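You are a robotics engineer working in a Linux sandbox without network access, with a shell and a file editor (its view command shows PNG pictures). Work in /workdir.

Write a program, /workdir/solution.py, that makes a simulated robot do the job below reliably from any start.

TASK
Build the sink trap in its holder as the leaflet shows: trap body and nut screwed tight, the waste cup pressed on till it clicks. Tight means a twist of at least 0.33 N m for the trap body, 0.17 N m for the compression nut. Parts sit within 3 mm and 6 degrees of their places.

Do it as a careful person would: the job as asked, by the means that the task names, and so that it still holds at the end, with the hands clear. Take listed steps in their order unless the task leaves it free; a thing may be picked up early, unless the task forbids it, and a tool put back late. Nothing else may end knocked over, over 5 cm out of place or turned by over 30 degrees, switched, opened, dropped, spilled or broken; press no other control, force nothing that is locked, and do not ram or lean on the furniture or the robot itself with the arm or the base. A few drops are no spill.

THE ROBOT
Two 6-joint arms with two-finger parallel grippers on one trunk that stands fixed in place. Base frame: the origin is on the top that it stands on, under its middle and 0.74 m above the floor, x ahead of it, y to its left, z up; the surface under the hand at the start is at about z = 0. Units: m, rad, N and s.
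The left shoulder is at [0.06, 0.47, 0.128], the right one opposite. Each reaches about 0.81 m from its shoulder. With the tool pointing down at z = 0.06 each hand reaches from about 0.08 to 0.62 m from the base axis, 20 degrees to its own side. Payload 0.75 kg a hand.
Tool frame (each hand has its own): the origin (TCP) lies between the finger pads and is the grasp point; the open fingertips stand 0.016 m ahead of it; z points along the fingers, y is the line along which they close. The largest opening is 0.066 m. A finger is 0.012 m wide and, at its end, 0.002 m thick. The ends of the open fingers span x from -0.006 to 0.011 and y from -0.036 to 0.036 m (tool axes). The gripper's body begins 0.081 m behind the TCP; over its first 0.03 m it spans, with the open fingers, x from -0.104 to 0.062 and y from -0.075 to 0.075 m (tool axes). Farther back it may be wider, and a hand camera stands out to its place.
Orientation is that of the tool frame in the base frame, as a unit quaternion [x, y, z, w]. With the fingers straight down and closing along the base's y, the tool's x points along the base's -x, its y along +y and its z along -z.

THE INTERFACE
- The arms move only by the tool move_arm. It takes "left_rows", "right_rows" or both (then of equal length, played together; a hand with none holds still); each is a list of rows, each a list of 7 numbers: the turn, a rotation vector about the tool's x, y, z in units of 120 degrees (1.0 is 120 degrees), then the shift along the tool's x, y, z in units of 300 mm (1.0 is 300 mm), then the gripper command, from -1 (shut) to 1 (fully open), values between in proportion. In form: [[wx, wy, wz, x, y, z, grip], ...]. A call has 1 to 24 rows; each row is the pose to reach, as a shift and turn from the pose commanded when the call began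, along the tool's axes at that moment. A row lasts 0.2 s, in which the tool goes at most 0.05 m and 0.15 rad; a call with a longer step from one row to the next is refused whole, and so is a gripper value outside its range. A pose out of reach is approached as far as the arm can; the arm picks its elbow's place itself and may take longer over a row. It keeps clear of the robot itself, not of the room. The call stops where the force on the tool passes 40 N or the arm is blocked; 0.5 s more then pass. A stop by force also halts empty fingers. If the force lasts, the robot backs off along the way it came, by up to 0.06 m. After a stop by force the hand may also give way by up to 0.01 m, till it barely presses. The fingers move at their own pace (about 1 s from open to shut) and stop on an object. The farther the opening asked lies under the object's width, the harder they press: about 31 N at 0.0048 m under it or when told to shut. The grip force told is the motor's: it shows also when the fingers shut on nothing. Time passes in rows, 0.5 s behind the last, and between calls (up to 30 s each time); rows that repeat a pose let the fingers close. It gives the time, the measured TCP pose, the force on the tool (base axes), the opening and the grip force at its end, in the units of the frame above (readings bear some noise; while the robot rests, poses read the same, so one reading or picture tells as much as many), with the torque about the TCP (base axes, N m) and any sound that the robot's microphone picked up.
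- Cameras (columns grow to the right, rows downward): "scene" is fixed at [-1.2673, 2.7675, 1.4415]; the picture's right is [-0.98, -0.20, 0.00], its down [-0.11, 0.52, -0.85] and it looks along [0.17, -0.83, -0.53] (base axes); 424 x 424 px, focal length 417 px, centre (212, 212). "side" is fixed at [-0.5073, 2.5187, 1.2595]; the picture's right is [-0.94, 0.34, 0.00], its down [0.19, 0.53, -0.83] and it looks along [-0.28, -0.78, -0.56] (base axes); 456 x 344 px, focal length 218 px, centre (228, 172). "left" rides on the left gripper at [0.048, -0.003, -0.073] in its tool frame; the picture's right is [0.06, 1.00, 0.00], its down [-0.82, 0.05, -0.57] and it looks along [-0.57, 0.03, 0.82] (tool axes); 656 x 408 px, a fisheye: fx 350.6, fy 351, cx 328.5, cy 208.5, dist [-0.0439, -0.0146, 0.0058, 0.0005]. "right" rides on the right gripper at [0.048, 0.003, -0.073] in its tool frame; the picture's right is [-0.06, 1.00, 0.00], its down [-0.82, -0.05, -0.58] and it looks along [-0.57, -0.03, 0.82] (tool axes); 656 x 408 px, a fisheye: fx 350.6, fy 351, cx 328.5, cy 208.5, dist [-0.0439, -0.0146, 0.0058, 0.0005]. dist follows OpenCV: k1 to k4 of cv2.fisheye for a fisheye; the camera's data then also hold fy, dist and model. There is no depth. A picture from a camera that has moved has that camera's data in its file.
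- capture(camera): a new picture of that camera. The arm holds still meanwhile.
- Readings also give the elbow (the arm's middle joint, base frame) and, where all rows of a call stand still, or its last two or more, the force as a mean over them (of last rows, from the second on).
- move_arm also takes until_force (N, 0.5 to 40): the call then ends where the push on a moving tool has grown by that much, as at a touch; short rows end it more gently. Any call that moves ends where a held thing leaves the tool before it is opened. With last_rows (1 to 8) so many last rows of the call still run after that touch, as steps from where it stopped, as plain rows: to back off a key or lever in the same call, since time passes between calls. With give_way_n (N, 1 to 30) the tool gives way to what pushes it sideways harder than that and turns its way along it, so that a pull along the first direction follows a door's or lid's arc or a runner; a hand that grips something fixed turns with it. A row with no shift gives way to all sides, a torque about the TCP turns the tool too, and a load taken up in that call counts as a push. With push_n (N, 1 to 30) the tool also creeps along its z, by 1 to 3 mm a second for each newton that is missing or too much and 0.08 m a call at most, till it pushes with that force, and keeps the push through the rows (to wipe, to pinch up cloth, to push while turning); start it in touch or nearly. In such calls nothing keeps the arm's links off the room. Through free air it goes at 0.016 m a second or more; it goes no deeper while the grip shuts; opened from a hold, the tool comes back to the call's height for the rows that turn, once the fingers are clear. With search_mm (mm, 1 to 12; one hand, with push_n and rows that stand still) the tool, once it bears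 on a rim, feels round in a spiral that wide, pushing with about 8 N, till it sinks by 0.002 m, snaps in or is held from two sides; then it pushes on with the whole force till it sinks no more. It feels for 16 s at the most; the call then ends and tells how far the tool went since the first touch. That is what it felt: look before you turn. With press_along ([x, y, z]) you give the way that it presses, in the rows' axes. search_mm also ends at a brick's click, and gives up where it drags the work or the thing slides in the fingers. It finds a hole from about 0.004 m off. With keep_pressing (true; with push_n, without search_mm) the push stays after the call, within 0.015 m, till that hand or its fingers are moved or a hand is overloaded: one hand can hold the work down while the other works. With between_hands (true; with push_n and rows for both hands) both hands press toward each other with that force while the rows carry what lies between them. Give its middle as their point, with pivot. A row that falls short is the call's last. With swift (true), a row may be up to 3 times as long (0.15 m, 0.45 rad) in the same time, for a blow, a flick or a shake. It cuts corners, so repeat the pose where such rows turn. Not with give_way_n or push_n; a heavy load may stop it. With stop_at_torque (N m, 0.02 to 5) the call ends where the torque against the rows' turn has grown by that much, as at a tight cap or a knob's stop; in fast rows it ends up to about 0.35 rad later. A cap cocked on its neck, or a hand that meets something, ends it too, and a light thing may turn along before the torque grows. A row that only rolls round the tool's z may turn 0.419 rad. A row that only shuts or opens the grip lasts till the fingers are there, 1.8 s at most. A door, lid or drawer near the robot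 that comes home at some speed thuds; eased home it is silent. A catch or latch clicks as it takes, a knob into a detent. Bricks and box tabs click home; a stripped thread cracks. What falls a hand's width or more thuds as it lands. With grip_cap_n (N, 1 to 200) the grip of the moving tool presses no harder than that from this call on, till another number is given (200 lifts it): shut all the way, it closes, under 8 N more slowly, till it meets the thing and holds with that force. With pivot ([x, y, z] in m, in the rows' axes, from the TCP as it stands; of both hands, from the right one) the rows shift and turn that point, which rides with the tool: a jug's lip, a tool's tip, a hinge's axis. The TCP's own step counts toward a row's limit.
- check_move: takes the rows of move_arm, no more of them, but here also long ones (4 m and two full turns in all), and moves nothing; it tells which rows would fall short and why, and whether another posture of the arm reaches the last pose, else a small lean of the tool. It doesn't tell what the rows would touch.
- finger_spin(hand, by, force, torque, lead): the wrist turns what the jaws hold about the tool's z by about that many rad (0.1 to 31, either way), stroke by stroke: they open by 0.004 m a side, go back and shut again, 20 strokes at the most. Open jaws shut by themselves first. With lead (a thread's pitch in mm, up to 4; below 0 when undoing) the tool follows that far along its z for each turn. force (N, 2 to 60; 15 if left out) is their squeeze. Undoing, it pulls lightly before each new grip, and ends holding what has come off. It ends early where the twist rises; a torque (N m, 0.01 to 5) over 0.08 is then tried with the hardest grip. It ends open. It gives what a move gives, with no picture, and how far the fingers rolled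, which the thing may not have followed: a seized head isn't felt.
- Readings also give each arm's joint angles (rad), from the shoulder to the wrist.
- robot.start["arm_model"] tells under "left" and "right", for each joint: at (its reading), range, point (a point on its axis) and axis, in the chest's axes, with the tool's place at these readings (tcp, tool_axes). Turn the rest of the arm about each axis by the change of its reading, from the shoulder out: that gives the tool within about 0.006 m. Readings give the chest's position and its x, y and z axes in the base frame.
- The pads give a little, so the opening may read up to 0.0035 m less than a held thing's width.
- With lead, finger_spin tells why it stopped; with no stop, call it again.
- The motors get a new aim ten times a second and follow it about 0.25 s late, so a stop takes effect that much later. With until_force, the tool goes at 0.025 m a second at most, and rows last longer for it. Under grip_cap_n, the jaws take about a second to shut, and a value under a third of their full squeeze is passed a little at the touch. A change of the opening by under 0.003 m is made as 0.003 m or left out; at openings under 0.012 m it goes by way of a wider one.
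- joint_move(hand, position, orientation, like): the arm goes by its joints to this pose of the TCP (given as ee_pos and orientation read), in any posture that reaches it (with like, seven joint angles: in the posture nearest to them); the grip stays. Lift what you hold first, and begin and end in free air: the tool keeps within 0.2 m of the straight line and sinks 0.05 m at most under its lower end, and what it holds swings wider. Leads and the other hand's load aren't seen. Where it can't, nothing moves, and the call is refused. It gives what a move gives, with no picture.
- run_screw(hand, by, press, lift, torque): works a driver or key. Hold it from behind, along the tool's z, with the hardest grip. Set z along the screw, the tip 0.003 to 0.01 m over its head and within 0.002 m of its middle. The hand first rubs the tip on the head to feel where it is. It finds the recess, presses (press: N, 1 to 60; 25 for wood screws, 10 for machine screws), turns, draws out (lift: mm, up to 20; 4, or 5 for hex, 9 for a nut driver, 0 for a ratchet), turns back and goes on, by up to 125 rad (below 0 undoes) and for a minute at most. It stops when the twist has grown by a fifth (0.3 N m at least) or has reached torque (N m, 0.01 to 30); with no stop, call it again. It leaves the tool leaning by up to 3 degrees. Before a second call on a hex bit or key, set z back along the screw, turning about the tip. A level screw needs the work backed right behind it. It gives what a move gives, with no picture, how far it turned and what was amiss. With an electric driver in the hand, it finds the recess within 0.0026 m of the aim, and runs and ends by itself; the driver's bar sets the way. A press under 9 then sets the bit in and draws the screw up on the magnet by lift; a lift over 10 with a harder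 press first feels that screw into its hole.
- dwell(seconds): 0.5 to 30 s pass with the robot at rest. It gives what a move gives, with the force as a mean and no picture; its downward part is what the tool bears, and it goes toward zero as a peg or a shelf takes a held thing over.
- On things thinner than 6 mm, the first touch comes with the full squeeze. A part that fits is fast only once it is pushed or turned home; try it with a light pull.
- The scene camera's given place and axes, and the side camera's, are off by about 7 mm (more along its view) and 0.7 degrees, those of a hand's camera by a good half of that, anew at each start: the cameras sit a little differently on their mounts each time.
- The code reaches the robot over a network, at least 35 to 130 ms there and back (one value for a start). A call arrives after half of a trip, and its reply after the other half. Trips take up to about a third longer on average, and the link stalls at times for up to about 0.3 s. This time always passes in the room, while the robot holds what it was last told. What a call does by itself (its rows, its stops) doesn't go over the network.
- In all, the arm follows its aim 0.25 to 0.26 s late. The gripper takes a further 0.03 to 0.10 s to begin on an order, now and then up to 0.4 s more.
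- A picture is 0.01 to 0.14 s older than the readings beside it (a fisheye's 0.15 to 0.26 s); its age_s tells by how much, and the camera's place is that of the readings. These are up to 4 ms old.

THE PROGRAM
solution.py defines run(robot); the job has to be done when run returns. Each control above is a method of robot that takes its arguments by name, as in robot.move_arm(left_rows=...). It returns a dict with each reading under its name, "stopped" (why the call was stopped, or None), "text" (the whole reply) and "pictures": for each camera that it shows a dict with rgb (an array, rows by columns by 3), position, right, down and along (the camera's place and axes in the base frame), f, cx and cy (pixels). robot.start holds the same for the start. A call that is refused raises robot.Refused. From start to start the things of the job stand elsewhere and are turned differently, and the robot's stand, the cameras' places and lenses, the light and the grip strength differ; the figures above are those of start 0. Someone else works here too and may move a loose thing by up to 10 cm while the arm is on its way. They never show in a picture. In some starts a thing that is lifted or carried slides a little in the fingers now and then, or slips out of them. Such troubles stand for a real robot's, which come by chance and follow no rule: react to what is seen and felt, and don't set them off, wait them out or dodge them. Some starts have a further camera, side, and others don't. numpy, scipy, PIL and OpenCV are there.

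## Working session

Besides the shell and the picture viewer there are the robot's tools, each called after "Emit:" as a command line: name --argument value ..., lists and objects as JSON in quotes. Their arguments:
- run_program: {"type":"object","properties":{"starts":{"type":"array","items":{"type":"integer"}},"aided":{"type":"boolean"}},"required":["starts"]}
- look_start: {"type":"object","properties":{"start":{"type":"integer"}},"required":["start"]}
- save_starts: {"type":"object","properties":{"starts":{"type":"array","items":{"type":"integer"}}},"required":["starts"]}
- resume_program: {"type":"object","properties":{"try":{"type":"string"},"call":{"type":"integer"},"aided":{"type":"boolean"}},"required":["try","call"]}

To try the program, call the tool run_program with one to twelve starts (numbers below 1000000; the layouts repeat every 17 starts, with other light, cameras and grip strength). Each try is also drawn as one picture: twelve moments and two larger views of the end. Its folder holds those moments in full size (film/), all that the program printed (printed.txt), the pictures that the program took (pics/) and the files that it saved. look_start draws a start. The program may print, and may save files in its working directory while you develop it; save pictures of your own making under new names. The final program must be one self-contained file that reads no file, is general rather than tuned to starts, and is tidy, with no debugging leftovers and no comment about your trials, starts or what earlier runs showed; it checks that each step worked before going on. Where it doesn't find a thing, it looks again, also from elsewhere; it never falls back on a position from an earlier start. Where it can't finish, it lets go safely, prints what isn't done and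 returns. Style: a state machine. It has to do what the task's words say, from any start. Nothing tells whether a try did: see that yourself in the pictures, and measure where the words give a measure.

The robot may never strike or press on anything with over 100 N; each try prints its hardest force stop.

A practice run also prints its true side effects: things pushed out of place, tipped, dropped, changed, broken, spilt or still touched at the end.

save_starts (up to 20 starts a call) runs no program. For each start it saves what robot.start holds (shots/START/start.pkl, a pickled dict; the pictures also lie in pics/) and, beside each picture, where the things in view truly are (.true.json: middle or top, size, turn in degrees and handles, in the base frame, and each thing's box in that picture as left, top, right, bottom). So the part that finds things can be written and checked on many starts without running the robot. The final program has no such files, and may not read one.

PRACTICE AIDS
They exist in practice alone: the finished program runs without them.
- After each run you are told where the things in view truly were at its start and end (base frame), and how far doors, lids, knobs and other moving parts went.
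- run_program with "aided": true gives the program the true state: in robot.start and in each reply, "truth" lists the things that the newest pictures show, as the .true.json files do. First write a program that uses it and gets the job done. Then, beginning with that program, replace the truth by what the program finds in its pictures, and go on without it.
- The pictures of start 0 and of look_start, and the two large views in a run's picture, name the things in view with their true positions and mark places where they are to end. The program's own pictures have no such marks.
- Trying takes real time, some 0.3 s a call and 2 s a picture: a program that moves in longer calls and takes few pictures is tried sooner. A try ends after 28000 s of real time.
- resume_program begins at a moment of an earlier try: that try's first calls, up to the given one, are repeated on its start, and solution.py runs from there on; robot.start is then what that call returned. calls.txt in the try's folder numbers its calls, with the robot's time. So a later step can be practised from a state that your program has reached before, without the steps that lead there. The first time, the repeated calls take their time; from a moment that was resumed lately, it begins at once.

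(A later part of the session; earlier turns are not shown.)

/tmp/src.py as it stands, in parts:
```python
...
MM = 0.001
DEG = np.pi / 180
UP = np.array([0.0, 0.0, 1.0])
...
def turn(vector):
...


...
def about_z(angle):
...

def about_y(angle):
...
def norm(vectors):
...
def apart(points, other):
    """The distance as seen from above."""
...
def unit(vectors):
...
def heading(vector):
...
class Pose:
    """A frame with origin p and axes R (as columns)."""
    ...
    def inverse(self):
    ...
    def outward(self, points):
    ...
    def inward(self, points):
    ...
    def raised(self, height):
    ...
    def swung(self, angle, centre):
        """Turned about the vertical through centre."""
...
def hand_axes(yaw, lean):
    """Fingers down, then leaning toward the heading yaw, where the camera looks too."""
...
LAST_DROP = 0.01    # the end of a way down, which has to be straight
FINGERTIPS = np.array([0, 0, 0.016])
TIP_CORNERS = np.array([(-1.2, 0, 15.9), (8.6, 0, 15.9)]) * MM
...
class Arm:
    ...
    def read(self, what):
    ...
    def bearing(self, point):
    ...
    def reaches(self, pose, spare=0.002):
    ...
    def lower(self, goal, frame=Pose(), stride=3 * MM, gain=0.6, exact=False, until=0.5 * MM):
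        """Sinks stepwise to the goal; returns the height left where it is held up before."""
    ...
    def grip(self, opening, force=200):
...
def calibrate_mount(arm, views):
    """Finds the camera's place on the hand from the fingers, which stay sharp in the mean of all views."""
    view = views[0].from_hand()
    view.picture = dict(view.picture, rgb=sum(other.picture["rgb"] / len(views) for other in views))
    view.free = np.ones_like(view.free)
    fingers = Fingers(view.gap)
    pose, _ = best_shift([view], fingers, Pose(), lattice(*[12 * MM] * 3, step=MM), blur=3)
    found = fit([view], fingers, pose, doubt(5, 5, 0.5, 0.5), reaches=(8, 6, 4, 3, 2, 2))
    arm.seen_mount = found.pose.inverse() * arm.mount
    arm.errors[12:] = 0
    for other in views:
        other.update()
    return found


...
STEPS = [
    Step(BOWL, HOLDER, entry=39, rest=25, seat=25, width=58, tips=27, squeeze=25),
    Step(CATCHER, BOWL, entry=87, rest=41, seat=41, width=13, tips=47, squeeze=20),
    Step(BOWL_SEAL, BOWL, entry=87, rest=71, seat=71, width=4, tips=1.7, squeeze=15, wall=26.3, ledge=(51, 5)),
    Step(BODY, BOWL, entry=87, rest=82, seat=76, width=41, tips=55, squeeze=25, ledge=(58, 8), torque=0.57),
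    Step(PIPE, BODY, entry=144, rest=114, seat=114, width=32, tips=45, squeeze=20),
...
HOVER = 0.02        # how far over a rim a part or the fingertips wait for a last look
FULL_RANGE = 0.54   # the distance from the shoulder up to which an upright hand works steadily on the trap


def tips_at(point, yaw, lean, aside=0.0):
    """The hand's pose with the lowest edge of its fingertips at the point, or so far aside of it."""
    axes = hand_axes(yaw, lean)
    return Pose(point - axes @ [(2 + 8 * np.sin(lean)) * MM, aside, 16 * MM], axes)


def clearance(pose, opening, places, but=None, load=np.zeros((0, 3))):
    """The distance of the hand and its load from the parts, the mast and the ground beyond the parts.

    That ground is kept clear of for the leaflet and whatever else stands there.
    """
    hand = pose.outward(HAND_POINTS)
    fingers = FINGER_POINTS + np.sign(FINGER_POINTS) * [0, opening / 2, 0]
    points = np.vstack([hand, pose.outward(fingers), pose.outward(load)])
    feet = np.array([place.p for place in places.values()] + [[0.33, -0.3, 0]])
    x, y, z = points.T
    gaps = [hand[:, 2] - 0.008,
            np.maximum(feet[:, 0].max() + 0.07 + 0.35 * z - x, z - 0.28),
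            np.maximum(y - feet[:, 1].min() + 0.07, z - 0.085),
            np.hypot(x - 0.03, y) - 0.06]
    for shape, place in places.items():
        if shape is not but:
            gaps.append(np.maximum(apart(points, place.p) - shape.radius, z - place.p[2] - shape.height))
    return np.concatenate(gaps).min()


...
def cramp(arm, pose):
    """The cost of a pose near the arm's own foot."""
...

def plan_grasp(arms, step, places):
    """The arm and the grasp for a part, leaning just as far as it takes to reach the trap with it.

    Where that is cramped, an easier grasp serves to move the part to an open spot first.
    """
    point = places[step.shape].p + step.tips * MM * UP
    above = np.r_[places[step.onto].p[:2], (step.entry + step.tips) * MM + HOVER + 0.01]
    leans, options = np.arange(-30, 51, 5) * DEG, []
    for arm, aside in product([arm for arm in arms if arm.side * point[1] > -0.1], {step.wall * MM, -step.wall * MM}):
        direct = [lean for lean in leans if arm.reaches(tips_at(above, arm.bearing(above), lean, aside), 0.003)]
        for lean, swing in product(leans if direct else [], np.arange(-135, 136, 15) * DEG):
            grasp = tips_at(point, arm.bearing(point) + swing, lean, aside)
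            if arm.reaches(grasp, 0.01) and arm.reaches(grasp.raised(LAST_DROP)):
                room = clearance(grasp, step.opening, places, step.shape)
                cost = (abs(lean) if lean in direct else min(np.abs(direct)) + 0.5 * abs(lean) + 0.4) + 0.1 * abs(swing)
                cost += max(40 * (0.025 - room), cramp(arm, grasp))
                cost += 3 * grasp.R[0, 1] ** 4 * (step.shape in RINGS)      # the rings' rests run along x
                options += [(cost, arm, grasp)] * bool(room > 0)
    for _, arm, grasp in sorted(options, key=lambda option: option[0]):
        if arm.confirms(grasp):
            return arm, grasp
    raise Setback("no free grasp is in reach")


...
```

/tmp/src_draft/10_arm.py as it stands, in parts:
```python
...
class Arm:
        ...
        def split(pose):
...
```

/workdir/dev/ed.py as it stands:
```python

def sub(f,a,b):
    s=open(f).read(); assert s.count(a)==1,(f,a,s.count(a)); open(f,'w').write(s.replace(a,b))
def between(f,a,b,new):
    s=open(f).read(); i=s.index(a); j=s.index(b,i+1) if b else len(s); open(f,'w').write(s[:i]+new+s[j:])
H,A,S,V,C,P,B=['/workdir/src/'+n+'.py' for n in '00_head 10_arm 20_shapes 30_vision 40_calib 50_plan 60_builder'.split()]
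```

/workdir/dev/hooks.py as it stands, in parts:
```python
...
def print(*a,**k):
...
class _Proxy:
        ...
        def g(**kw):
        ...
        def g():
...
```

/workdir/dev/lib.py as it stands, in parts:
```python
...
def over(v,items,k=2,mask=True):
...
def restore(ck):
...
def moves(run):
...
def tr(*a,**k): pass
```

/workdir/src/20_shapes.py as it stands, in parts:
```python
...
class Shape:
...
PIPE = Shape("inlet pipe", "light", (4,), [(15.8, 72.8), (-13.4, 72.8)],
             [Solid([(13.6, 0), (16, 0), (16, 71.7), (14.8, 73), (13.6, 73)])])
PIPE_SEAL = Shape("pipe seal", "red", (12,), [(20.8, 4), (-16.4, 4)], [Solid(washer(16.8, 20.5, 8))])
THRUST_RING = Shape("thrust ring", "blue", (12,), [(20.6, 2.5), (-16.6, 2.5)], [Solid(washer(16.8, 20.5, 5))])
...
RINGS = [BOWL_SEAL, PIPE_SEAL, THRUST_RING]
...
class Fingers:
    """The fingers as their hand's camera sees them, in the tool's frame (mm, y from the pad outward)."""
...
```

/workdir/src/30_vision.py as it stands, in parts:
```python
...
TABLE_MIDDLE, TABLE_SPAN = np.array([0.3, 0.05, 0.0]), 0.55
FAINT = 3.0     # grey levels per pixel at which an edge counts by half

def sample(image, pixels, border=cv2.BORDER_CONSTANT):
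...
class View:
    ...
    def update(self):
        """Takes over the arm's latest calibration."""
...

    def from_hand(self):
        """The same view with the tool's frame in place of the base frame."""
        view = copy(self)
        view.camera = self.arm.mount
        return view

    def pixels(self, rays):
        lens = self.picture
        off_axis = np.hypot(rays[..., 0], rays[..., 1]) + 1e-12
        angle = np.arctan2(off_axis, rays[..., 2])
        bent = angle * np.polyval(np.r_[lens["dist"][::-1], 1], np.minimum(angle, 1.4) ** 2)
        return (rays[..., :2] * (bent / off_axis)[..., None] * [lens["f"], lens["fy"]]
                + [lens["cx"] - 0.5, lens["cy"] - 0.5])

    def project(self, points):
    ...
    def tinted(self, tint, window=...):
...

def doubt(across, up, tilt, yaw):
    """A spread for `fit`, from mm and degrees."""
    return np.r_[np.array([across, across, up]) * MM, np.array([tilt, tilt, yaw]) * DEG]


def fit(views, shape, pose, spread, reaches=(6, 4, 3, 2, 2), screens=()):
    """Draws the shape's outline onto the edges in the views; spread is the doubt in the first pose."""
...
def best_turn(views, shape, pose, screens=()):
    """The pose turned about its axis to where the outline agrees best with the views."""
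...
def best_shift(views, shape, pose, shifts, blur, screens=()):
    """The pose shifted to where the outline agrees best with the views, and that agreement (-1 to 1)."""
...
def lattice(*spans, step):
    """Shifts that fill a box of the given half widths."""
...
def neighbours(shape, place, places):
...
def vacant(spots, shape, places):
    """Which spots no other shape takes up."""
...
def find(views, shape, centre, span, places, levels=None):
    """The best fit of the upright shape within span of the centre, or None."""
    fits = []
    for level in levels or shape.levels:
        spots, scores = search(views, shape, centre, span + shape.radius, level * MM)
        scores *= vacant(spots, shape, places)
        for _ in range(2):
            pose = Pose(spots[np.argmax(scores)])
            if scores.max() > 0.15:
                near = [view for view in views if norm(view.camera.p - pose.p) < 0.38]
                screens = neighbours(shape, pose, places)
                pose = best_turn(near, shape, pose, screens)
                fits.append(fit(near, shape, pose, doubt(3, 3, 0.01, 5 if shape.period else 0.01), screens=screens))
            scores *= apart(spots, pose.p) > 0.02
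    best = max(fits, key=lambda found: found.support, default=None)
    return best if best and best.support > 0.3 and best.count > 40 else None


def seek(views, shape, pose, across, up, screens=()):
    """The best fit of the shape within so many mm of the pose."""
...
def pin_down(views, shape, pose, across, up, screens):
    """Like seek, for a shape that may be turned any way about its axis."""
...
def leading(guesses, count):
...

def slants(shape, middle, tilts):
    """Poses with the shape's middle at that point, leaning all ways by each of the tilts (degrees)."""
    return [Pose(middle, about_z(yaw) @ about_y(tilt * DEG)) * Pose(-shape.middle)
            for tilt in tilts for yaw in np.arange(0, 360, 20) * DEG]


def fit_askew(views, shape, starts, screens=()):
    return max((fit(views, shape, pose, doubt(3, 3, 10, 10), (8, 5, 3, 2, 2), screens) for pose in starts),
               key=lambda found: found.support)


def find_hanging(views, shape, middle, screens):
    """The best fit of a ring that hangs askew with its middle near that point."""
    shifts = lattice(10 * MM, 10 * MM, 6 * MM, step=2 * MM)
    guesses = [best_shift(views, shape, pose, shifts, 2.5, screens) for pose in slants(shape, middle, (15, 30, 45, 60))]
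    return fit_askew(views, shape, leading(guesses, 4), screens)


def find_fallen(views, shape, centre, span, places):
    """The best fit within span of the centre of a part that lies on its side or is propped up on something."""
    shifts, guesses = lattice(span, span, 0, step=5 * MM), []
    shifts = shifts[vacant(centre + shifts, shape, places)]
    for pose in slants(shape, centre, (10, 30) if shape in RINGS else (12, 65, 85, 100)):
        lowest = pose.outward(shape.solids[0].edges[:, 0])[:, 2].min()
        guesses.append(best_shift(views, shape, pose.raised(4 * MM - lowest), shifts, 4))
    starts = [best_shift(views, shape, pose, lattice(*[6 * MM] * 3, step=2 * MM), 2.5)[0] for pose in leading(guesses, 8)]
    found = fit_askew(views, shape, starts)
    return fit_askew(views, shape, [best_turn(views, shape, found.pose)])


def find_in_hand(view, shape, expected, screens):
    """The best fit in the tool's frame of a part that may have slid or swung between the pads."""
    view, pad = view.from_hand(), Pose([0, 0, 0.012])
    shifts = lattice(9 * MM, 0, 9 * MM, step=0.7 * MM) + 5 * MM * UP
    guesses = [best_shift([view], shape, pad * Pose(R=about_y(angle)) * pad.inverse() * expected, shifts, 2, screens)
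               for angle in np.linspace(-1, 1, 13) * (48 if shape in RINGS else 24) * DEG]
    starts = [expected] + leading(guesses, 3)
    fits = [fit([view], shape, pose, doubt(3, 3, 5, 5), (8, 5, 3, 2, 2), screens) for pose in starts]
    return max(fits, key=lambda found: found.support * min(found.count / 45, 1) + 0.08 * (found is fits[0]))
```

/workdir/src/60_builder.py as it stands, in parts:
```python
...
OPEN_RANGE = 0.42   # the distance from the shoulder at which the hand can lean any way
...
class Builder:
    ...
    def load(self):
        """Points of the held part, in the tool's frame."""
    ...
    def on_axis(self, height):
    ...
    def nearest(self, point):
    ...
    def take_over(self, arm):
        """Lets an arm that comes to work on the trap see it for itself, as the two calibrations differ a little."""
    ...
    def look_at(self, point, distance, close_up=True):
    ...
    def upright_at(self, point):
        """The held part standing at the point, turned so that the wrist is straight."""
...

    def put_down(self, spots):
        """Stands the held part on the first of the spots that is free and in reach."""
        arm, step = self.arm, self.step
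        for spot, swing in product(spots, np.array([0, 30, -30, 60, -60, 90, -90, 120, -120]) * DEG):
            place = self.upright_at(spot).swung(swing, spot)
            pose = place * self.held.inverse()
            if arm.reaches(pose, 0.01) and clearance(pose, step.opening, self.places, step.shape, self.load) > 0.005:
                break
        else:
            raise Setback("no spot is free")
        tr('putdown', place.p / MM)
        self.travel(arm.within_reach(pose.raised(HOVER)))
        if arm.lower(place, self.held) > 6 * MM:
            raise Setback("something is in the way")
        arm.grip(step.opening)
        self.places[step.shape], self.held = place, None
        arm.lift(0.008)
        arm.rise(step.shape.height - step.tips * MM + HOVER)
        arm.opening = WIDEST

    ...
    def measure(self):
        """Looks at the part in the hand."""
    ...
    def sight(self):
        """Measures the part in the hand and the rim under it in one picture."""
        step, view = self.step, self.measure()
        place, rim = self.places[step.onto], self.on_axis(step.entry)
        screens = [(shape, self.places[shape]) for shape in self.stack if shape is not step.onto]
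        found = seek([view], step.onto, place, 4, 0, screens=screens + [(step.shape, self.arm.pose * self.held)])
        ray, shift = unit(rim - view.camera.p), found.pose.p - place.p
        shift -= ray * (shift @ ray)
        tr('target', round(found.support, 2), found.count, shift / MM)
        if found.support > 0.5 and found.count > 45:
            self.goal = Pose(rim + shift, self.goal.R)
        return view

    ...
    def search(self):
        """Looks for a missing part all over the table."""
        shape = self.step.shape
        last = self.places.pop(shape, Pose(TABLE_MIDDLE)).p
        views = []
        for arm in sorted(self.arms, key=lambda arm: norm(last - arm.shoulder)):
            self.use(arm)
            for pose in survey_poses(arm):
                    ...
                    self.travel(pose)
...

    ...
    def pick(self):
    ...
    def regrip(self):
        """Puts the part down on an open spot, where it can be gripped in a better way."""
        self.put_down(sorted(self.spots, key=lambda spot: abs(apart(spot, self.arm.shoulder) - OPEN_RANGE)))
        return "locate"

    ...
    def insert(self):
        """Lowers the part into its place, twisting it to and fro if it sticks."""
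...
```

```bash
cd /workdir/dev; cat > e2.py <<'EOF'
from ed import *
between(V,'''    def from_hand(self):''','''    def pixels(''','''    def but(self, **changes):
        view = copy(self)
        vars(view).update(changes)
        return view

    def from_hand(self):
        """The same view with the tool's frame in place of the base frame."""
        return self.but(camera=self.arm.mount)

''')
between(C,'''    view = views[0].from_hand()''','''    fingers = Fingers(view.gap)''','''    mean = sum(view.picture["rgb"] / len(views) for view in views)
    view = views[0].from_hand().but(picture=dict(views[0].picture, rgb=mean), free=np.ones_like(views[0].free))
''')
sub(C,'''        other.update()
    return found
''','''        other.update()
''')
sub(V,'''def doubt(''','''def best_of(fits):
    return max(filter(None, fits), key=lambda found: found.support, default=None)


def doubt(''')
sub(V,'''    best = max(fits, key=lambda found: found.support, default=None)
    return best if best and best.support > 0.3 and best.count > 40 else None
''','''    return best_of(found for found in fits if found.support > 0.3 and found.count > 40)
''')
sub(V,'''    return max((fit(views, shape, pose, doubt(3, 3, 10, 10), (8, 5, 3, 2, 2), screens) for pose in starts),
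               key=lambda found: found.support)
''','''    return best_of(fit(views, shape, pose, doubt(3, 3, 10, 10), (8, 5, 3, 2, 2), screens) for pose in starts)
''')
sub(V,'''near = [view for view in views if norm(view.camera.p - pose.p) < 0.38]''','''near = [view for view in views if norm(view.camera.p - pose.p) < SIGHT]''')
sub(V,'''FAINT = 3.0     #''','''SIGHT = 0.38    # the distance up to which a part's edges can be told apart
FAINT = 3.0     #''')
between(V,'''def find_fallen(''','''def find_in_hand(''','''def find_fallen(views, shape, centre, span, places):
    """The best fit within span of the centre of a part that lies on its side or is propped up, or None."""
    views = [view.but(close_up=True) for view in views if norm(view.camera.p - centre) < SIGHT]
    shifts, guesses = lattice(span, span, 0, step=5 * MM), []
    shifts = shifts[vacant(centre + shifts, shape, places)]
    for pose in slants(shape, centre, (10, 30) if shape in RINGS else (12, 65, 85, 100)):
        lowest = pose.outward(shape.solids[0].edges[:, 0])[:, 2].min()
        guesses.append(best_shift(views, shape, pose.raised(4 * MM - lowest), shifts, 4))
    shifts = lattice(6 * MM, 6 * MM, 6 * MM, step=2 * MM)
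    found = fit_askew(views, shape, [best_shift(views, shape, pose, shifts, 2.5)[0] for pose in leading(guesses, 6)])
    found = fit_askew(views, shape, [best_turn(views, shape, found.pose)])
    return found if found.support > 0.38 and found.count > 140 else None


def find_closely(views, shape, place, screens):
    """The best fit of a part near its place: upright, unless it clearly is not."""
    upright = pin_down(views, shape, Pose(place.outward(shape.middle) - shape.middle, about_z(place.yaw)), 5, 5, screens)
    askew = fit_askew(views, shape, [upright.pose, seek(views, shape, place, 5, 5, screens).pose], screens)
    if askew.pose.tilt < 5 * DEG or askew.support < upright.support + 0.08:
        return upright
    if shape is PIPE:
        ends = askew.pose, askew.pose * Pose(2 * PIPE.middle, about_y(np.pi))
        askew.pose = min(ends, key=lambda pose: sum(band_brightness(view, pose) for view in views))
    return askew


def band_brightness(view, pose):
    """How light the pipe is where it has its dark band, which tells its ends apart."""
    flank = PIPE.radius * unit(pose.inward(view.camera.p) * [1, 1, 0])
    return sample(view.tinted("light"), view.project(pose.outward(flank + PIPE_BAND))).min()


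''')
sub(S,'''PIPE_SEAL = Shape(''','''PIPE_BAND = np.linspace(51 * UP, 62 * UP, 12) * MM
PIPE_SEAL = Shape(''')
between(P,'''def plan_grasp(''','''    for _, arm, grasp in sorted(''','''def plan_grasp(arms, step, places, liked_swing):
    """The arm and the grasp for a part, leaning just as far as it takes to reach the trap with it.

    Where that is cramped or the part has fallen over, another grasp serves to stand it on an open spot first.
    """
    place = places[step.shape]
    site = Pose(place.outward(step.tips * MM * UP), turn(place.tilt * unit(np.cross(UP, place.R[:, 2]))))
    above = np.r_[places[step.onto].p[:2], (step.entry + step.tips) * MM + HOVER + 0.01]
    most_lean, most_swing = (60, 180) if place.tilt > 30 * DEG else (30, 135)
    leans, swings = np.arange(-most_lean, 61, 5) * DEG, np.arange(-most_swing, most_swing + 1, 15) * DEG
    options = []
    for arm, aside in product([arm for arm in arms if arm.side * site.p[1] > -0.1], {step.wall * MM, -step.wall * MM}):
        direct = [lean for lean in leans if arm.reaches(tips_at(above, arm.bearing(above), lean, aside), 0.003)]
        for lean, swing in product(leans if direct else [], swings):
            grasp = site * tips_at(np.zeros(3), arm.bearing(site.p) + swing, lean, aside)
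            if arm.reaches(grasp, 0.01) and arm.reaches(grasp.raised(LAST_DROP)):
                room = clearance(grasp, step.opening, places, step.shape)
                cost = abs(lean) if lean in direct else min(np.abs(direct)) + 0.5 * abs(lean) + 0.4
                cost += 0.1 * abs(swing - liked_swing) + max(40 * (0.025 - room), cramp(arm, grasp))
                if step.shape in RINGS:
                    cost += 3 * grasp.R[0, 1] ** 4      # their rests run along x
                else:
                    cost += 3 * abs(grasp.R[2, 1])      # the fingers close level
                options += [(cost, arm, grasp)] * bool(room > 0)
''')
between(B,'''    def put_down(self, spots):''','''        tr('putdown\'''','''    def put_down(self, spots):
        """Stands the held part on the first of the spots that is free and in reach, or else lays it back as it was."""
        arm, step = self.arm, self.step
        swings = np.array([0, 30, -30, 60, -60, 90, -90, 120, -120]) * DEG
        stands = [self.upright_at(spot).swung(swing, spot) for spot, swing in product(spots, swings)]
        for place in stands + [self.places[step.shape]]:
            pose = place * self.held.inverse()
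            if arm.reaches(pose, 0.01) and clearance(pose, step.opening, self.places, step.shape, self.load) > 0.005:
                break
''')
sub(B,'''            self.put_down([self.places[step.shape].p] + self.spots)
''','''            self.put_down()
''')
sub(B,'''            self.put_down([self.places[self.step.shape].p] + self.spots)
''','''            self.put_down()
''')
sub(B,'def put_down(self, spots):','def put_down(self, spots=()):')
sub(B,'''        views = self.look_at(place.p + shape.height / 2 * UP, 0.18)
        found = pin_down(views, shape, place, 5, 5, neighbours(shape, place, self.places))
''','''        views = self.look_at(place.outward(shape.middle), 0.18)
        found = find_closely(views, shape, place, neighbours(shape, place, self.places))
''')
sub(B,'''        """Looks for a missing part all over the table."""''','''        """Looks for a missing part all over the table, and round its last place in case it has fallen over."""''')
sub(B,'''            found = find(views, shape, TABLE_MIDDLE, TABLE_SPAN, self.places, (0, 4, 12, 25))
            tr('search', found and (round(found.support, 2), found.pose.p / MM))
''','''            views += self.look_at(last, 0.25, close_up=False)
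            fits = [find(views, shape, TABLE_MIDDLE, TABLE_SPAN, self.places, (0, 4, 12, 25))]
            if self.visits["pick"] or not fits[0]:
                fits += [find_fallen(views, shape, last + tile, 0.08, self.places)
                         for tile in lattice(0.15, 0.15, 0, step=0.15)]
            found = best_of(fits)
            tr('search', [f and round(float(f.support), 2) for f in fits], found and (found.pose.p / MM, round(found.pose.tilt / DEG)))
''')
sub(B,'''    def pick(self):
        step, shape = self.step, self.step.shape
        arm, grasp = plan_grasp(self.arms, step, self.places)
        self.take_over(arm)
        rise = shape.height - step.tips * MM + HOVER
''','''    def pick(self):
        """Takes a last look at the part from just over it, grips it and lifts it."""
        step, shape = self.step, self.step.shape
        arm, grasp = plan_grasp(self.arms, step, self.places, RETRY_SWINGS[self.visits["pick"] % len(RETRY_SWINGS)])
        self.take_over(arm)
        rise = shape.top(self.places[shape]) - grasp.outward(FINGERTIPS)[2] + HOVER
''')
sub(B,'''PITCH = 3 * MM''','''RETRY_SWINGS = np.array([-60, 0, 60]) * DEG
PITCH = 3 * MM''')
sub(B,'''top = hung.pose.outward(shape.edges[:, 0])[:, 2].max()''','''top = shape.top(hung.pose)''')
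sub(B,'''        arm.rise(step.shape.height - step.tips * MM + HOVER)
''','''        arm.rise(step.shape.top(place) - pose.outward(FINGERTIPS)[2] + HOVER)
''')
sub(S,'''    def hides(self''','''    def top(self, pose):
        return pose.outward(self.edges[:, 0])[:, 2].max()

    def hides(self''')
EOF
python3 e2.py; cat > d3.py <<'EOF'
from lib import *
from multiprocessing import Pool
cv2.setNumThreads(1)
def job(run):
    out=[]; V=views(run,lambda d:d['tag'].endswith('locate'))
    for k in range(10):
        vs=[v for v in V if v.B.done==k][-2:]
        if len(vs)<2: continue
        B=vs[0].B; sh=STEPS[k].shape; pl=B.places[sh]; sc=neighbours(sh,pl,B.places)
        u=pin_down(vs,sh,pl,5,5,sc); a=fit_askew(vs,sh,[u.pose,seek(vs,sh,pl,5,5,sc).pose],sc)
        out.append((k,u.support,a.support-u.support,a.pose.tilt/DEG))
    return out
R=[p.split('/')[-1] for r in('043','044','046','054') for p in glob.glob(f'/workdir/runs/{r}_*')]
X=np.array(sum(Pool(2).map(job,R),[])); np.set_printoptions(precision=2,suppress=True,linewidth=200)
for d in range(10):
    x=X[X[:,0]==d]; print(d,len(x),np.percentile(x[:,1],[0,50]),'gain',np.percentile(x[:,2],[50,90,100]),'tilt',np.percentile(x[:,3],[50,90,100]))
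EOF
time OMP_NUM_THREADS=1 python3 d3.py; ls ../runs/044_start144/ck | sort -n | tail -7 | tr '\n' ' '
```

```text
0 32 [0.55 0.63] gain [0.01 0.03 0.04] tilt [0.51 0.77 0.85]
1 32 [0.47 0.55] gain [-0.    0.01  0.03] tilt [0.76 0.99 1.07]
2 32 [0.54 0.79] gain [0.01 0.02 0.04] tilt [0.33 0.62 0.91]
3 32 [0.09 0.52] gain [0.01 0.03 0.06] tilt [0.42 0.76 1.1 ]
4 31 [0.53 0.6 ] gain [0.02 0.04 0.06] tilt [0.61 0.82 1.03]
5 31 [0.53 0.76] gain [0.02 0.04 0.06] tilt [0.7  0.98 1.35]
6 30 [0.5  0.62] gain [0.01 0.03 0.06] tilt [0.75 1.2  1.3 ]
7 28 [0.53 0.63] gain [0.   0.01 0.03] tilt [0.52 0.84 2.6 ]
8 27 [0.5  0.56] gain [0.   0.01 0.02] tilt [0.2  0.43 0.76]
9 27 [0.45 0.57] gain [0.   0.01 0.02] tilt [0.77 1.3  1.48]
307_3locate.pkl 313_3pick.pkl 332_3carry.pkl 333_3recover.pkl 336_3locate.pkl 342_3search.pkl 369_3give_up.pkl 
real	1m5.168s
user	2m0.500s
sys	0m5.674s
```

```bash
cd /workdir/dev; cat > e2.py <<'EOF'
from ed import *
between(B,'''    def put_down(self''','''            pose = place * self.held.inverse()''','''    def put_down(self, elsewhere=False):
        """Puts the held part back where it came from, or stands it on an open spot."""
        arm, step = self.arm, self.step
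        spots = sorted(self.spots, key=lambda spot: abs(apart(spot, arm.shoulder) - OPEN_RANGE))
        swings = np.array([0, 30, -30, 60, -60, 90, -90, 120, -120]) * DEG
        places = [self.upright_at(spot).swung(swing, spot) for spot, swing in product(spots, swings)]
        places.insert(len(places) if elsewhere else 0, self.places[step.shape])
        for place in places:
''')
sub(B,'''self.put_down(sorted(self.spots, key=lambda spot: abs(apart(spot, self.arm.shoulder) - OPEN_RANGE)))''','self.put_down(elsewhere=True)')
EOF
python3 e2.py; cd ..; ./mk.py from=044_start144:333_3recover stop=3screw
```

```text
resume /workdir/runs/044_start144/ck/333_3recover.pkl
```

Emit:
resume_program --try "044_start144" --call 333 --aided true

```text
start 144: the program ran to its end; ended at 747 s after 174 calls; force stops 0; side effects: none; picture: runs/061_start144/film.png
truly, at the start (base frame, m): trap holder middle [0.354, -0.003, 0.02], turned -171.0 degrees; trap bowl middle [0.411, 0.312, 0.035], turned -93.0 degrees; sediment catcher middle [0.405, 0.192, 0.034], turned -93.0 degrees; bowl seal middle [0.32, 0.197, 0.015], turned -93.0 degrees; inlet pipe middle [0.377, -0.213, 0.041], turned -96.0 degrees; pipe seal middle [0.292, -0.203, 0.016], turned -96.0 degrees; thrust ring middle [0.213, -0.194, 0.015], turned -96.0 degrees; strainer basket middle [0.287, -0.313, 0.02], turned -96.0 degrees; trap body middle [0.279, 0.442, 0.034], turned 172.0 degrees; compression nut middle [0.21, -0.305, 0.018], turned -96.0 degrees; waste cup middle [0.364, -0.322, 0.024], turned -96.0 degrees; black parts tray middle [0.29, -0.268, 0.008], turned -96.0 degrees; grey parts tray middle [0.333, 0.256, 0.008], turned -93.0 degrees; sink trap leaflet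 middle [0.592, 0.021, 0.133], turned -89.0 degrees
truly, at the end (base frame, m): trap holder middle [0.354, -0.003, 0.02], turned -171.0 degrees; trap bowl middle [0.354, -0.002, 0.056], turned -51.0 degrees; sediment catcher middle [0.355, -0.002, 0.071], turned -64.0 degrees; bowl seal middle [0.355, -0.001, 0.074], turned -134.0 degrees; inlet pipe middle [0.377, -0.213, 0.041], turned -96.0 degrees; pipe seal middle [0.292, -0.203, 0.016], turned -96.0 degrees; thrust ring middle [0.213, -0.194, 0.015], turned -96.0 degrees; strainer basket middle [0.287, -0.313, 0.02], turned -96.0 degrees; trap body middle [0.404, 0.205, 0.029], turned 102.0 degrees; compression nut middle [0.21, -0.305, 0.018], turned -96.0 degrees; waste cup middle [0.364, -0.322, 0.024], turned -96.0 degrees; black parts tray middle [0.29, -0.268, 0.008], turned -96.0 degrees; grey parts tray middle [0.333, 0.256, 0.008], turned -93.0 degrees; yellow t-shirt middle [0.398, -0.575, 0.036], its own corners (two of the hem, then the upper outer ends) [[0.363, -0.519, 0.006], [0.377, -0.559, 0.006], [0.348, -0.654, 0.009], [0.491, -0.538, 0.005]], the middle of its top edge [0.444, -0.655, 0.013], 25% lying open; washing basket middle [0.41, -0.568, 0.038], turned -180.0 degrees
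END 3give_up 507
```

```bash
cd /workdir; ./c.sh 061 '.' 'tighten|[0-9]+/|-[0-9]+/' | cut -c1-2500; grep view runs/061*/trace.txt | tail -12 | cut -c1-110
```

```text
##### 061_start144
[3] REC333 LOC336 locate .1 574 [3.9 -6.9 -2.8 0 -0 -167.5] -168 SEA341 search [None, None, None, None, None, .65, None, None, None, None] (array([305.49, 413.52,  28.39]), 85) LOC360 locate .56 503 [-.1 .3 .2 1.2 1 .1] 122 PIC366 pick left lean 26 .53 265 [-1.2 .3 -0] h.51 CAR399 REG399 putdown [403.7 194.6 4.5] #400 move_arm: stopped in row 13 (left hand): the held thing left the tool trap body, regrip: stopped in row 13 (left hand): the held thing left the tool REC400 LOC403 locate .07 464 [-1.2 -5.9 4.4 0 -0 -69] -69 SEA407 search [None, None, None, None, None, None, None, None, .49, None] (array([413.14, 390.75,  29.37]), 95) LOC425 locate .49 487 [.3 .1 .6 -1 -.4 -.2] -14 PIC429 pick left lean 42 .55 260 [-.7 .1 -0] h.4 CAR453 REG453 putdown [403.7 194.6 4.5] LOC468 locate .16 543 [-.8 3.8 -.8 -0 0 102.9] 107 SEA472 search [None, None, None, None, None, .47, None, None, None, None] (array([371.83, 190.58,  34.29]), 97) LOC489 locate .47 667 [.1 -.1 -.3 -.2 0 -0] 103 PIC493 trap body, pick: no free grasp is in reach REC493 LOC496 locate .41 664 [.1 -0 .1 -.1 -.3 .1] 103 PIC500 trap body, pick: no free grasp is in reach REC500 GIV503 Not done: trap body, inlet pipe, pipe seal, thrust ring, compression nut, waste cup, strainer basket
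   view 474 [('p bowl', [0.354, -0.002], [0.025, 0.087], 0, -51.0), ('p body', [0.404, 0.205], [-0.011, 0.069]
   view 476 [('p bowl', [0.354, -0.002], [0.025, 0.087], 0, -51.0), ('p body', [0.404, 0.205], [-0.011, 0.069]
   view 478 [('p bowl', [0.354, -0.002], [0.025, 0.087], 0, -51.0), ('p body', [0.404, 0.205], [-0.011, 0.069]
   view 480 [('p bowl', [0.354, -0.002], [0.025, 0.087], 0, -51.0), ('p body', [0.404, 0.205], [-0.011, 0.069]
   view 483 [('p bowl', [0.354, -0.002], [0.025, 0.087], 0, -51.0), ('p body', [0.404, 0.205], [-0.011, 0.069]
   view 485 [('p bowl', [0.354, -0.002], [0.025, 0.087], 0, -51.0), ('p body', [0.404, 0.205], [-0.011, 0.069]
   view 487 [('p bowl', [0.354, -0.002], [0.025, 0.087], 0, -51.0), ('p body', [0.404, 0.205], [-0.011, 0.069]
   view 489 [('p bowl', [0.354, -0.002], [0.025, 0.087], 0, -51.0), ('p body', [0.404, 0.205], [-0.011, 0.069]
   view 491 [('p bowl', [0.354, -0.002], [0.025, 0.087], 0, -51.0), ('p body', [0.404, 0.205], [-0.011, 0.069]
   view 493 [('p bowl', [0.354, -0.002], [0.025, 0.087], 0, -51.0), ('p body', [0.404, 0.205], [-0.011, 0.069]
   view 498 [('p bowl', [0.354, -0.002], [0.025, 0.087], 0, -51.0), ('p body', [0.404, 0.205], [-0.011, 0.069]
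   view 500 [('p bowl', [0.354, -0.002], [0.025, 0.087], 0, -51.0), ('p body', [0.404, 0.205], [-0.011, 0.069]
```

```bash
cd /workdir/dev; cat > d4.py <<'EOF'
from lib import *
np.set_printoptions(precision=1,suppress=True,linewidth=200)
run=sys.argv[1]; ims=[]
for v in views(run,lambda d:d['tag'][1:] in('pick','regrip','align')):
    B=v.B; sh=B.step.shape; t=v.T.get(sh.name)
    po=B.arm.pose*B.held if B.held else B.places[sh]
    print(v.n,v.tag,'true',t and (t['centre'],t['tilt']),'est',po.outward(sh.middle)/MM,round(po.tilt/DEG),'q',v.joints/DEG,'gap',v.gap, B.held and ('axis in tool',B.held.R[:,2].round(2).tolist(),'tips in part',(B.held.inward(TIP_CORNERS)/MM).round().tolist()))
    ims.append(over(v,[(sh,po)],k=1,mask=False)[:,130:530])
ims=ims[:8]; ims+=[0*ims[0]]*(-len(ims)%4)
cv2.imwrite('/tmp/a.png',np.vstack([np.hstack(ims[i:i+4]) for i in range(0,len(ims),4)])[...,::-1])
EOF
python3 d4.py 061; cat > r2.py <<'EOF'
from lib import *
np.set_printoptions(precision=1,suppress=True,linewidth=200)
M=moves(sys.argv[1])
for ab in sys.argv[2:]:
    a,b=map(int,ab.split('-'))
    for i in np.where((M['n']>=a)&(M['n']<=b))[0]: print(M['n'][i],M['rows'][i],(M['p'][i]/MM).round(),M['gap'][i],M['F'][i].round(),(M['q'][i]/DEG).round().astype(int))
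EOF
python3 r2.py 061 397-401 451-467
```

```text
370 3pick true ([0.274, 0.403, 0.028], 85) est [276.3 396.5  32. ] 84 q [ 56.2 -20.  140.5 -27.   67.6  95.6] gap 0.0661 None
399 3pick true ([0.271, 0.407, 0.054], 85) est [271.7 401.   57.9] 84 q [ 50.1 -18.7 144.8 -29.1  60.4  92.8] gap 0.04 ('axis in tool', [0.87, -0.01, -0.5], 'tips in part', [[-0.0, 2.0, 58.0], [2.0, 6.0, 67.0]])
432 3pick true ([0.406, 0.422, 0.025], 97) est [412.7 424.7  26.2] 96 q [ -27.1   11.9  113.    40.6   75.9 -136.7] gap 0.0661 None
453 3pick true ([0.401, 0.418, 0.045], 97) est [408.1 422.3  46.8] 97 q [ -19.5   14.6  118.2   45.7   66.7 -136.8] gap 0.04 ('axis in tool', [0.82, 0.0, -0.57], 'tips in part', [[2.0, 1.0, 58.0], [8.0, 3.0, 66.0]])
398 4 [246. 382.  73.] 0.04 [ 1.  1. -6.] [ 50 -19 145 -29  60  93]
400 28 [332. 308. 106.] 0.0 [-2.  2.  0.] [ 57  -1 127 -48  66  19]
401 1 [332. 308. 106.] 0.0 [-1.  2.  1.] [ 57  -1 127 -48  66  19]
451 1 [410. 460.  41.] 0.04 [ 1.  0. -5.] [ -19   16  118   46   65 -139]
452 4 [406. 457.  52.] 0.04 [ 1. -0. -6.] [ -19   15  118   46   67 -137]
454 24 [392. 195.  89.] 0.0391 [-3.  6.  1.] [ 62  19 110 -64  65 -60]
455 1 [394. 193.  87.] 0.0391 [-3.  8.  1.] [ 62  19 109 -64  65 -60]
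456 1 [394. 191.  85.] 0.0391 [-1.  2.  2.] [ 62  19 109 -64  64 -60]
457 1 [394. 191.  81.] 0.0391 [-3.  3.  1.] [ 62  20 109 -64  64 -60]
458 1 [395. 189.  80.] 0.0391 [-0. -0.  2.] [ 62  20 109 -65  64 -59]
459 1 [394. 189.  78.] 0.0391 [ 1. -2.  2.] [ 62  20 110 -66  64 -58]
460 1 [393. 191.  75.] 0.0391 [-0.  0.  1.] [ 62  20 110 -66  63 -58]
461 1 [393. 191.  72.] 0.0391 [-3.  6.  1.] [ 62  21 110 -66  63 -58]
462 1 [393. 190.  71.] 0.0391 [-3.  7.  0.] [ 62  21 110 -65  63 -58]
463 2 [393. 190.  71.] 0.0531 [ 0. -1. -0.] [ 62  21 110 -65  63 -58]
464 1 [394. 190.  73.] 0.0531 [-1.  2. -4.] [ 62  21 110 -65  63 -58]
465 1 [395. 189.  75.] 0.0531 [ 2. -2. -4.] [ 62  21 109 -65  63 -58]
466 1 [394. 189.  78.] 0.0531 [ 4. -7. -4.] [ 62  20 110 -65  63 -58]
467 1 [393. 191.  81.] 0.0531 [ 4. -7. -4.] [ 62  20 110 -65  64 -59]
```

View /tmp/a.png

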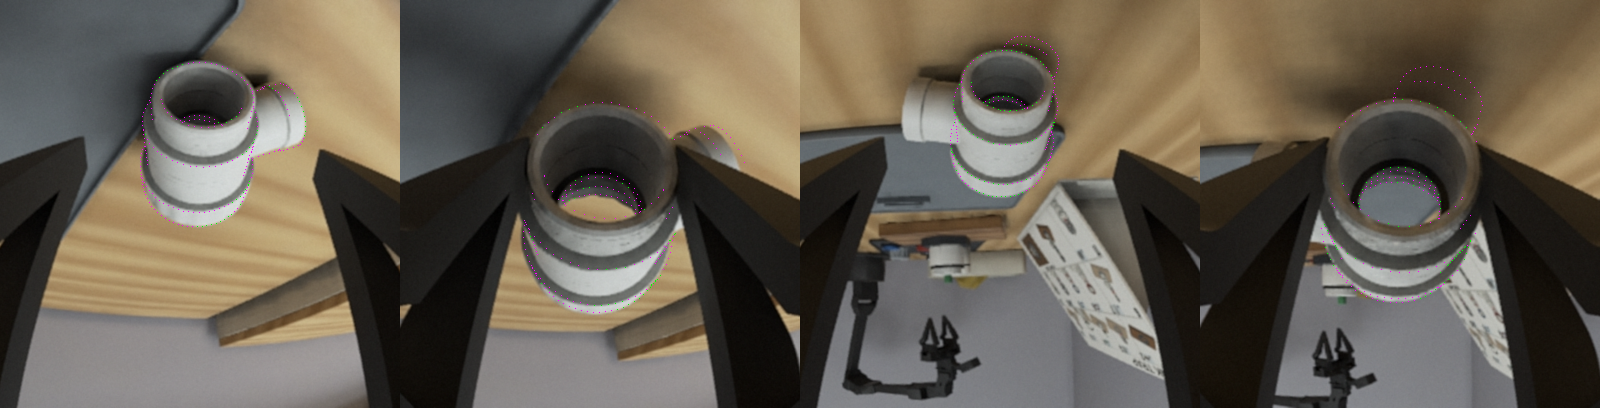

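```bash
cd /workdir/dev; cat > e2.py <<'EOF'
from ed import *
between(P,'''def tips_at(''','''def clearance(''','''def tips_at(point, yaw, lean, aside, width):
    """The hand's pose with the lowest edge of its fingertips at the point, or so far aside of it.

    Fingers that lean far reach on past the point, or else their corners alone would hold a part of that width.
    """
    axes = hand_axes(yaw, lean)
    past = np.sign(lean) * min(width / 5, 8 * MM) * (abs(lean) > STEEP)
    return Pose(point + about_z(yaw) @ [past, 0, 0] - axes @ [max(2 + 8 * np.sin(lean), -2) * MM, aside, 16 * MM], axes)


''')
sub(P,'''FULL_RANGE = ''','''STEEP = 37 * DEG    # a lean of the hand, or of a part, beyond which the part is first stood on an open spot
FULL_RANGE = ''')
between(P,'''    most_lean, most_swing =''','''            if arm.reaches(grasp, 0.01) and''','''    least, most, wide = (-75, 75, 180) if place.tilt > STEEP else (-30, 50, 135)
    leans, swings = np.arange(least, most + 1, 5) * DEG, np.arange(-wide, wide + 1, 15) * DEG
    width, options = step.width * MM, []
    for arm, aside in product([arm for arm in arms if arm.side * site.p[1] > -0.1], {step.wall * MM, -step.wall * MM}):
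        direct = [lean for lean in leans if arm.reaches(tips_at(above, arm.bearing(above), lean, aside, width), 0.003)]
        for lean, swing in product(leans if direct else [], swings):
            grasp = site * tips_at(np.zeros(3), arm.bearing(site.p) + swing, lean, aside, width)
''')
sub(B,'''        if arm.lower(place, self.held) > 6 * MM:''','''        self.measure()
        if arm.lower(place, self.held) > 6 * MM:''')
EOF
python3 e2.py; cat > d5.py <<'EOF'
from lib import *
import pickle
ck=pickle.load(open(glob.glob('/workdir/runs/054_start153/ck/*_0locate.pkl')[0],'rb'))
class Got(Exception): pass
def outcome(B,k,pose):
    st=STEPS[k]; B.places[st.shape]=pose
    try: arm,g=plan_grasp(B.arms,st,B.places,0) if plan_grasp.__code__.co_argcount==4 else plan_grasp(B.arms,st,B.places,B.spots,0)
    except Setback: return '   --'
    B.arm=arm; B.held=g.inverse()*pose; ax=B.held.R[:,2]; lean=round(np.arctan2(-ax[0],-ax[2])/DEG)
    goal=B.upright_at(B.on_axis(st.entry)); d=arm.reaches(goal.raised(HOVER+.005)*B.held.inverse(),0)
    def tv(goal,rest=2): raise Got((goal*B.held).tilt)
    B.travel=tv
    try: B.put_down(True)
    except Got as e: r='S' if e.args[0]<.6 else 'l'
    except Setback: r='x'
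    return '%3d%s%s'%(lean,r,'D' if d else ' ')
for k,tilt,pos in ((3,97,(.3,.38)),(3,97,(.39,.25)),(4,90,(.37,-.15)),(0,90,(.37,.4)),(1,107,(.38,.29)),(8,62,(.38,-.27)),(7,90,(.22,-.26))):
    out=[]
    for az in range(0,360,20):
        B,A=restore(ck); B.done=k
        for s in STEPS[:k]: B.places[s.shape]=Pose(B.on_axis(s.seat))
        sh=STEPS[k].shape; c=np.r_[pos,0]; p=Pose(c,about_z(B.nearest(c).bearing(c)+az*DEG)@about_y(tilt*DEG))*Pose(-sh.middle); p=p.raised(.004-p.outward(sh.solids[0].edges[:,0])[:,2].min())
        out.append(outcome(B,k,p))
    print(sh.name[-7:],' '.join(out))
EOF
time python3 d5.py
```

```text
ap body  75S   75S  -65l  -65l  -50S  -50S  -50S  -75l  -75l  -75l  -75l  -75l  -50S  -50S  -50S  -50S   65S   75S 
ap body -75l     --    --    -- -75l  -75l  -65l  -50S  -55S  -70l  -55S  -50S  -50S  -65l  -70l  -70l  -75l     --
et pipe    -- -75l  -65l  -75l  -75l   60SD -75l  -55S  -70l  -75l  -70l   60SD -75l  -75l  -75l  -75l  -75l  -75l 
ap bowl -75l  -75l  -75l  -75l  -60l  -35S   55S  -75l  -75l  -75l  -75l  -75l  -70l   65S   75l  -65l  -70l  -75l 
catcher    --    --    --    --    -- -75l     --    --    --    -- -75l  -75l  -75l  -75l   75S  -75l  -75l     --
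ste cup -65l   75l   60SD  30SD  30SD  35SD  30SD  30SD -55l  -55l   55SD  55SD  55SD -75l  -70l  -75l  -70l  -65l 
ion nut  60lD  60lD  55SD  55SD  60lD  55SD  55SD -65l  -75l  -75l  -75l  -75l  -75l  -75l  -75l  -60l   70l   75l 
real	0m36.261s
user	0m36.268s
sys	0m0.092s
```

```bash
cd /workdir/dev; cat > e2.py <<'EOF'
from ed import *
sub(P,'(-75, 75, 180) if','(-90, 90, 180) if')
between(B,'''    def put_down(self''','''            pose = place * self.held.inverse()''','''    def put_down(self, elsewhere=False):
        """Puts the held part back, or on an open spot: upright, or else lying across the arm for a better grip."""
        arm, step, old = self.arm, self.step, self.places[self.step.shape]
        spots = sorted(self.spots, key=lambda spot: abs(apart(spot, arm.shoulder) - OPEN_RANGE))
        swings = sorted(np.arange(-165, 166, 15) * DEG, key=abs)
        places = [self.upright_at(spot).swung(swing, spot) for spot, swing in product(spots, swings)]
        places += [step.shape.resting(spot, about_z(arm.bearing(spot) + side - heading(old.R[:, 2])) @ old.R)
                   for spot, side in product(spots, (-110 * DEG, 110 * DEG))]
        for place in places + [old] if elsewhere else [old] + places:
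''')
sub(S,'''    def top(self, pose):''','''    def resting(self, point, axes):
        """The pose with these axes in which the shape rests on level ground, with its middle over the point."""
        lowest = (self.solids[0].edges[:, 0] @ axes[2]).min()
        return Pose(point - axes @ self.middle * [1, 1, 0] - lowest * UP, axes)

    def top(self, pose):''')
between(V,'''def slants(''','''def fit_askew(''','''def slants(tilts):
    """Axes that lean all ways by each of the tilts (degrees)."""
    return [about_z(yaw * DEG) @ about_y(tilt * DEG) for tilt, yaw in product(tilts, range(0, 360, 20))]


''')
sub(V,'''    guesses = [best_shift(views, shape, pose, shifts, 2.5, screens) for pose in slants(shape, middle, (15, 30, 45, 60))]
''','''    guesses = [best_shift(views, shape, Pose(middle - axes @ shape.middle, axes), shifts, 2.5, screens)
               for axes in slants((15, 30, 45, 60))]
''')
between(V,'''    shifts, guesses = lattice(span, span, 0, step=5 * MM), []''','''    shifts = lattice(6 * MM, 6''','''    shifts = lattice(span, span, 0, step=5 * MM)
    shifts = shifts[vacant(centre + shifts, shape, places)]
    guesses = [best_shift(views, shape, shape.resting(np.r_[centre[:2], 4 * MM], axes), shifts, 4)
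               for axes in slants((10, 30) if shape in RINGS else (12, 65, 85, 100))]
''')
EOF
python3 e2.py; python3 - <<'EOF'
s=open('d5.py').read()
s=s.replace("def outcome(B,k,pose):","def outcome(B,k,pose,n=0):").replace("raise Got((goal*B.held).tilt)","raise Got((goal*B.held).tilt,(goal*B.held).raised(-HOVER))")
s=s.replace("    except Got as e: r='S' if e.args[0]<.6 else 'l'\n","    except Got as e:\n        r='S' if e.args[0]<.6 else 'l'\n        if r=='l' and not d and n<2: return 'l'+outcome(B,k,e.args[1],n+1).strip()\n")
open('d5.py','w').write(s)
EOF
time python3 d5.py
```

```text
ap body l-50S  80S   85S  l-50S -50S  -50S  -50S  ll-90l l-50S l-50S ll-90l ll-90l -50S  -50S  -50S  -50S   65S   85S 
ap body ll-90l ll-90l ll-90l ll-90l ll-90l ll-90l ll-90l -50S  -55S  l-50S -55S  -50S  -50S  l-50S l-50S l-50S ll-90l ll-90l
et pipe l60SD l60SD l60SD l60SD l60SD  60SD ll-90l -55S  l60SD ll-90l l60SD  60SD l60SD ll-90l ll-90l ll-90l l60SD l60SD
ap bowl ll-75l ll-75l ll-75l ll-75l ll-75l -35S   55S  ll-75l ll-75l ll-75l ll-75l ll-75l ll-75l  65S  ll-75l ll-75l ll-75l ll-75l
catcher    -- ll-90l    --    -- ll90l ll-90l ll-90l ll-90l ll-90l ll-90l ll-90l ll-90l ll-90l ll-90l  80S  ll-90l ll-90l ll90l
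ste cup l60SD l60SD  60SD  30SD  30SD  35SD  30SD  30SD l60SD l60SD  55SD  55SD  55SD l60SD l60SD ll25SD ll25SD l60SD
ion nut  60lD  60lD  55SD  55SD  60lD  55SD  55SD l60lD ll-85l ll-85l ll-85l ll-85l ll-85l l60lD ll-85l l60lD l60lD l60lD
real	1m52.538s
user	1m52.560s
sys	0m0.084s
```

```bash
cd /workdir/dev; cat > e2.py <<'EOF'
from ed import *
sub(P,'''min(np.abs(direct)) + 0.5 * abs(lean) + 0.4''','''min(np.abs(direct)) + 0.4 + 0.5 * abs(lean) + 0.4 * lean ** 4''')
sub(B,'''        places += [step.shape.resting(''','''        others = np.array([place.p for place in self.places.values() if place is not old])
        spots.sort(key=lambda spot: -apart(others, spot).min())
        places += [step.shape.resting(''')
EOF
python3 e2.py; time python3 d5.py
```

```text
ap body l-50S l-50S l-50S -60S  -50S  -50S  -50S  -45S  l-50S l-50S l-50S -35S  -50S  -50S  -50S  -50S  -50S  l-50S
ap body l-50S l-50S l-50S l-50S l-50S l-50S -60S  -50S  -50S  l-50S -50S  -50S  -50S  l-50S l-50S l-50S l-50S l-50S
et pipe l60SD ll-45S l60SD -55S  l60SD  60SD  60SD -55S   60SD l60SD  55SD  60SD -55S  ll-45S ll-45S ll-45S ll-45S ll-45S
ap bowl ll-70l ll-70l ll-70l ll-70l l-50S -35S   45SD  60S  ll-70l ll-70l ll-70l ll-70l l-50S  65S  -50S  l-50S l-50S ll-70l
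catcher    -- ll-60l    --    -- ll-70l ll-60l ll-60l ll-60l ll-60l ll-60l ll-60l ll-60l -55S  -55S  -55S  -55S  ll-60l ll90l
ste cup l60SD  60SD  60SD  30SD  30SD  35SD  30SD  30SD  50SD l-45S  55SD  55SD  55SD  60SD l60SD ll25SD l60SD l60SD
ion nut  60lD  60lD  55SD  55SD  60lD  55SD  55SD -35S  ll-45l ll-45l ll-45l l60lD ll-45l ll-45l l60lD  50SD  60lD  60lD
real	1m31.704s
user	1m31.709s
sys	0m0.092s
```

```bash
cd /workdir; tail -1 runs/059*/calls.txt; tail -1 runs/060*/calls.txt; cat > dev/x4.py <<'EOF'
def experiment(B,rb):
    B.done=0; B.visits.clear(); B.viewer=None; B.run('locate')
EOF
./mk.py from=059:392 state=locate exp=dev/x4.py stop=7locate
```

```text
392 470.3 s capture
374 491.7 s capture
resume /workdir/dev/ck_059_392.pkl
```

Emit:
resume_program --try "059_start153" --call 392 --aided true

```text
start 153: the program ran to its end; ended at 1569 s after 803 calls; force stops 0; side effects: none; picture: runs/062_start153/film.png
truly, at the start (base frame, m): trap holder middle [0.346, 0.06, 0.02], turned 132.0 degrees; trap bowl middle [0.364, 0.399, 0.035], turned -82.0 degrees; sediment catcher middle [0.382, 0.281, 0.034], turned -82.0 degrees; bowl seal middle [0.298, 0.268, 0.015], turned -82.0 degrees; inlet pipe middle [0.385, -0.15, 0.041], turned -90.0 degrees; pipe seal middle [0.3, -0.15, 0.016], turned -90.0 degrees; thrust ring middle [0.22, -0.15, 0.015], turned -90.0 degrees; strainer basket middle [0.307, -0.26, 0.02], turned -90.0 degrees; trap body middle [0.249, 0.405, 0.038], turned 146.0 degrees; compression nut middle [0.23, -0.26, 0.018], turned -90.0 degrees; waste cup middle [0.385, -0.26, 0.024], turned -90.0 degrees; black parts tray middle [0.305, -0.215, 0.008], turned -90.0 degrees; grey parts tray middle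 [0.299, 0.329, 0.008], turned -82.0 degrees; sink trap leaflet middle [0.598, 0.106, 0.133], turned -94.0 degrees
truly, at the end (base frame, m): trap holder middle [0.346, 0.06, 0.02], turned 132.0 degrees; trap bowl middle [0.346, 0.06, 0.056], turned -111.0 degrees; bowl seal middle [0.346, 0.06, 0.073], turned -136.0 degrees; inlet pipe middle [0.346, 0.06, 0.15], turned -139.0 degrees; pipe seal middle [0.308, -0.16, 0.015], turned -86.0 degrees; thrust ring middle [0.22, -0.158, 0.014], turned -84.0 degrees; strainer basket middle [0.308, -0.269, 0.02], turned -88.0 degrees; trap body middle [0.347, 0.051, 0.11], turned -79.0 degrees; compression nut middle [0.204, -0.292, 0.018], turned -90.0 degrees; waste cup middle [0.369, -0.263, 0.024], turned -88.0 degrees; grey parts tray middle [0.299, 0.329, 0.008], turned -82.0 degrees; yellow t-shirt middle [0.398, -0.526, 0.036], its own corners (two of the hem, then the upper outer ends) [[0.362, -0.47, 0.006], [0.377, -0.509, 0.006], [0.348, -0.604, 0.009], [0.491, -0.488, 0.005]], the middle of its top edge [0.443, -0.605, 0.013], 25% lying open; black parts tray middle [0.305, -0.215, 0.008], turned -90.0 degrees; washing basket middle [0.41, -0.518, 0.038], turned 180.0 degrees; sink trap leaflet middle [0.598, 0.106, 0.133], turned -94.0 degrees
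truly, parts that move: mailer front wall turns from 90 (shut) to 0 (open) degrees: 0 at the start, 0 to 0 on the way, 0 at the end
END 5give_up 1195
```

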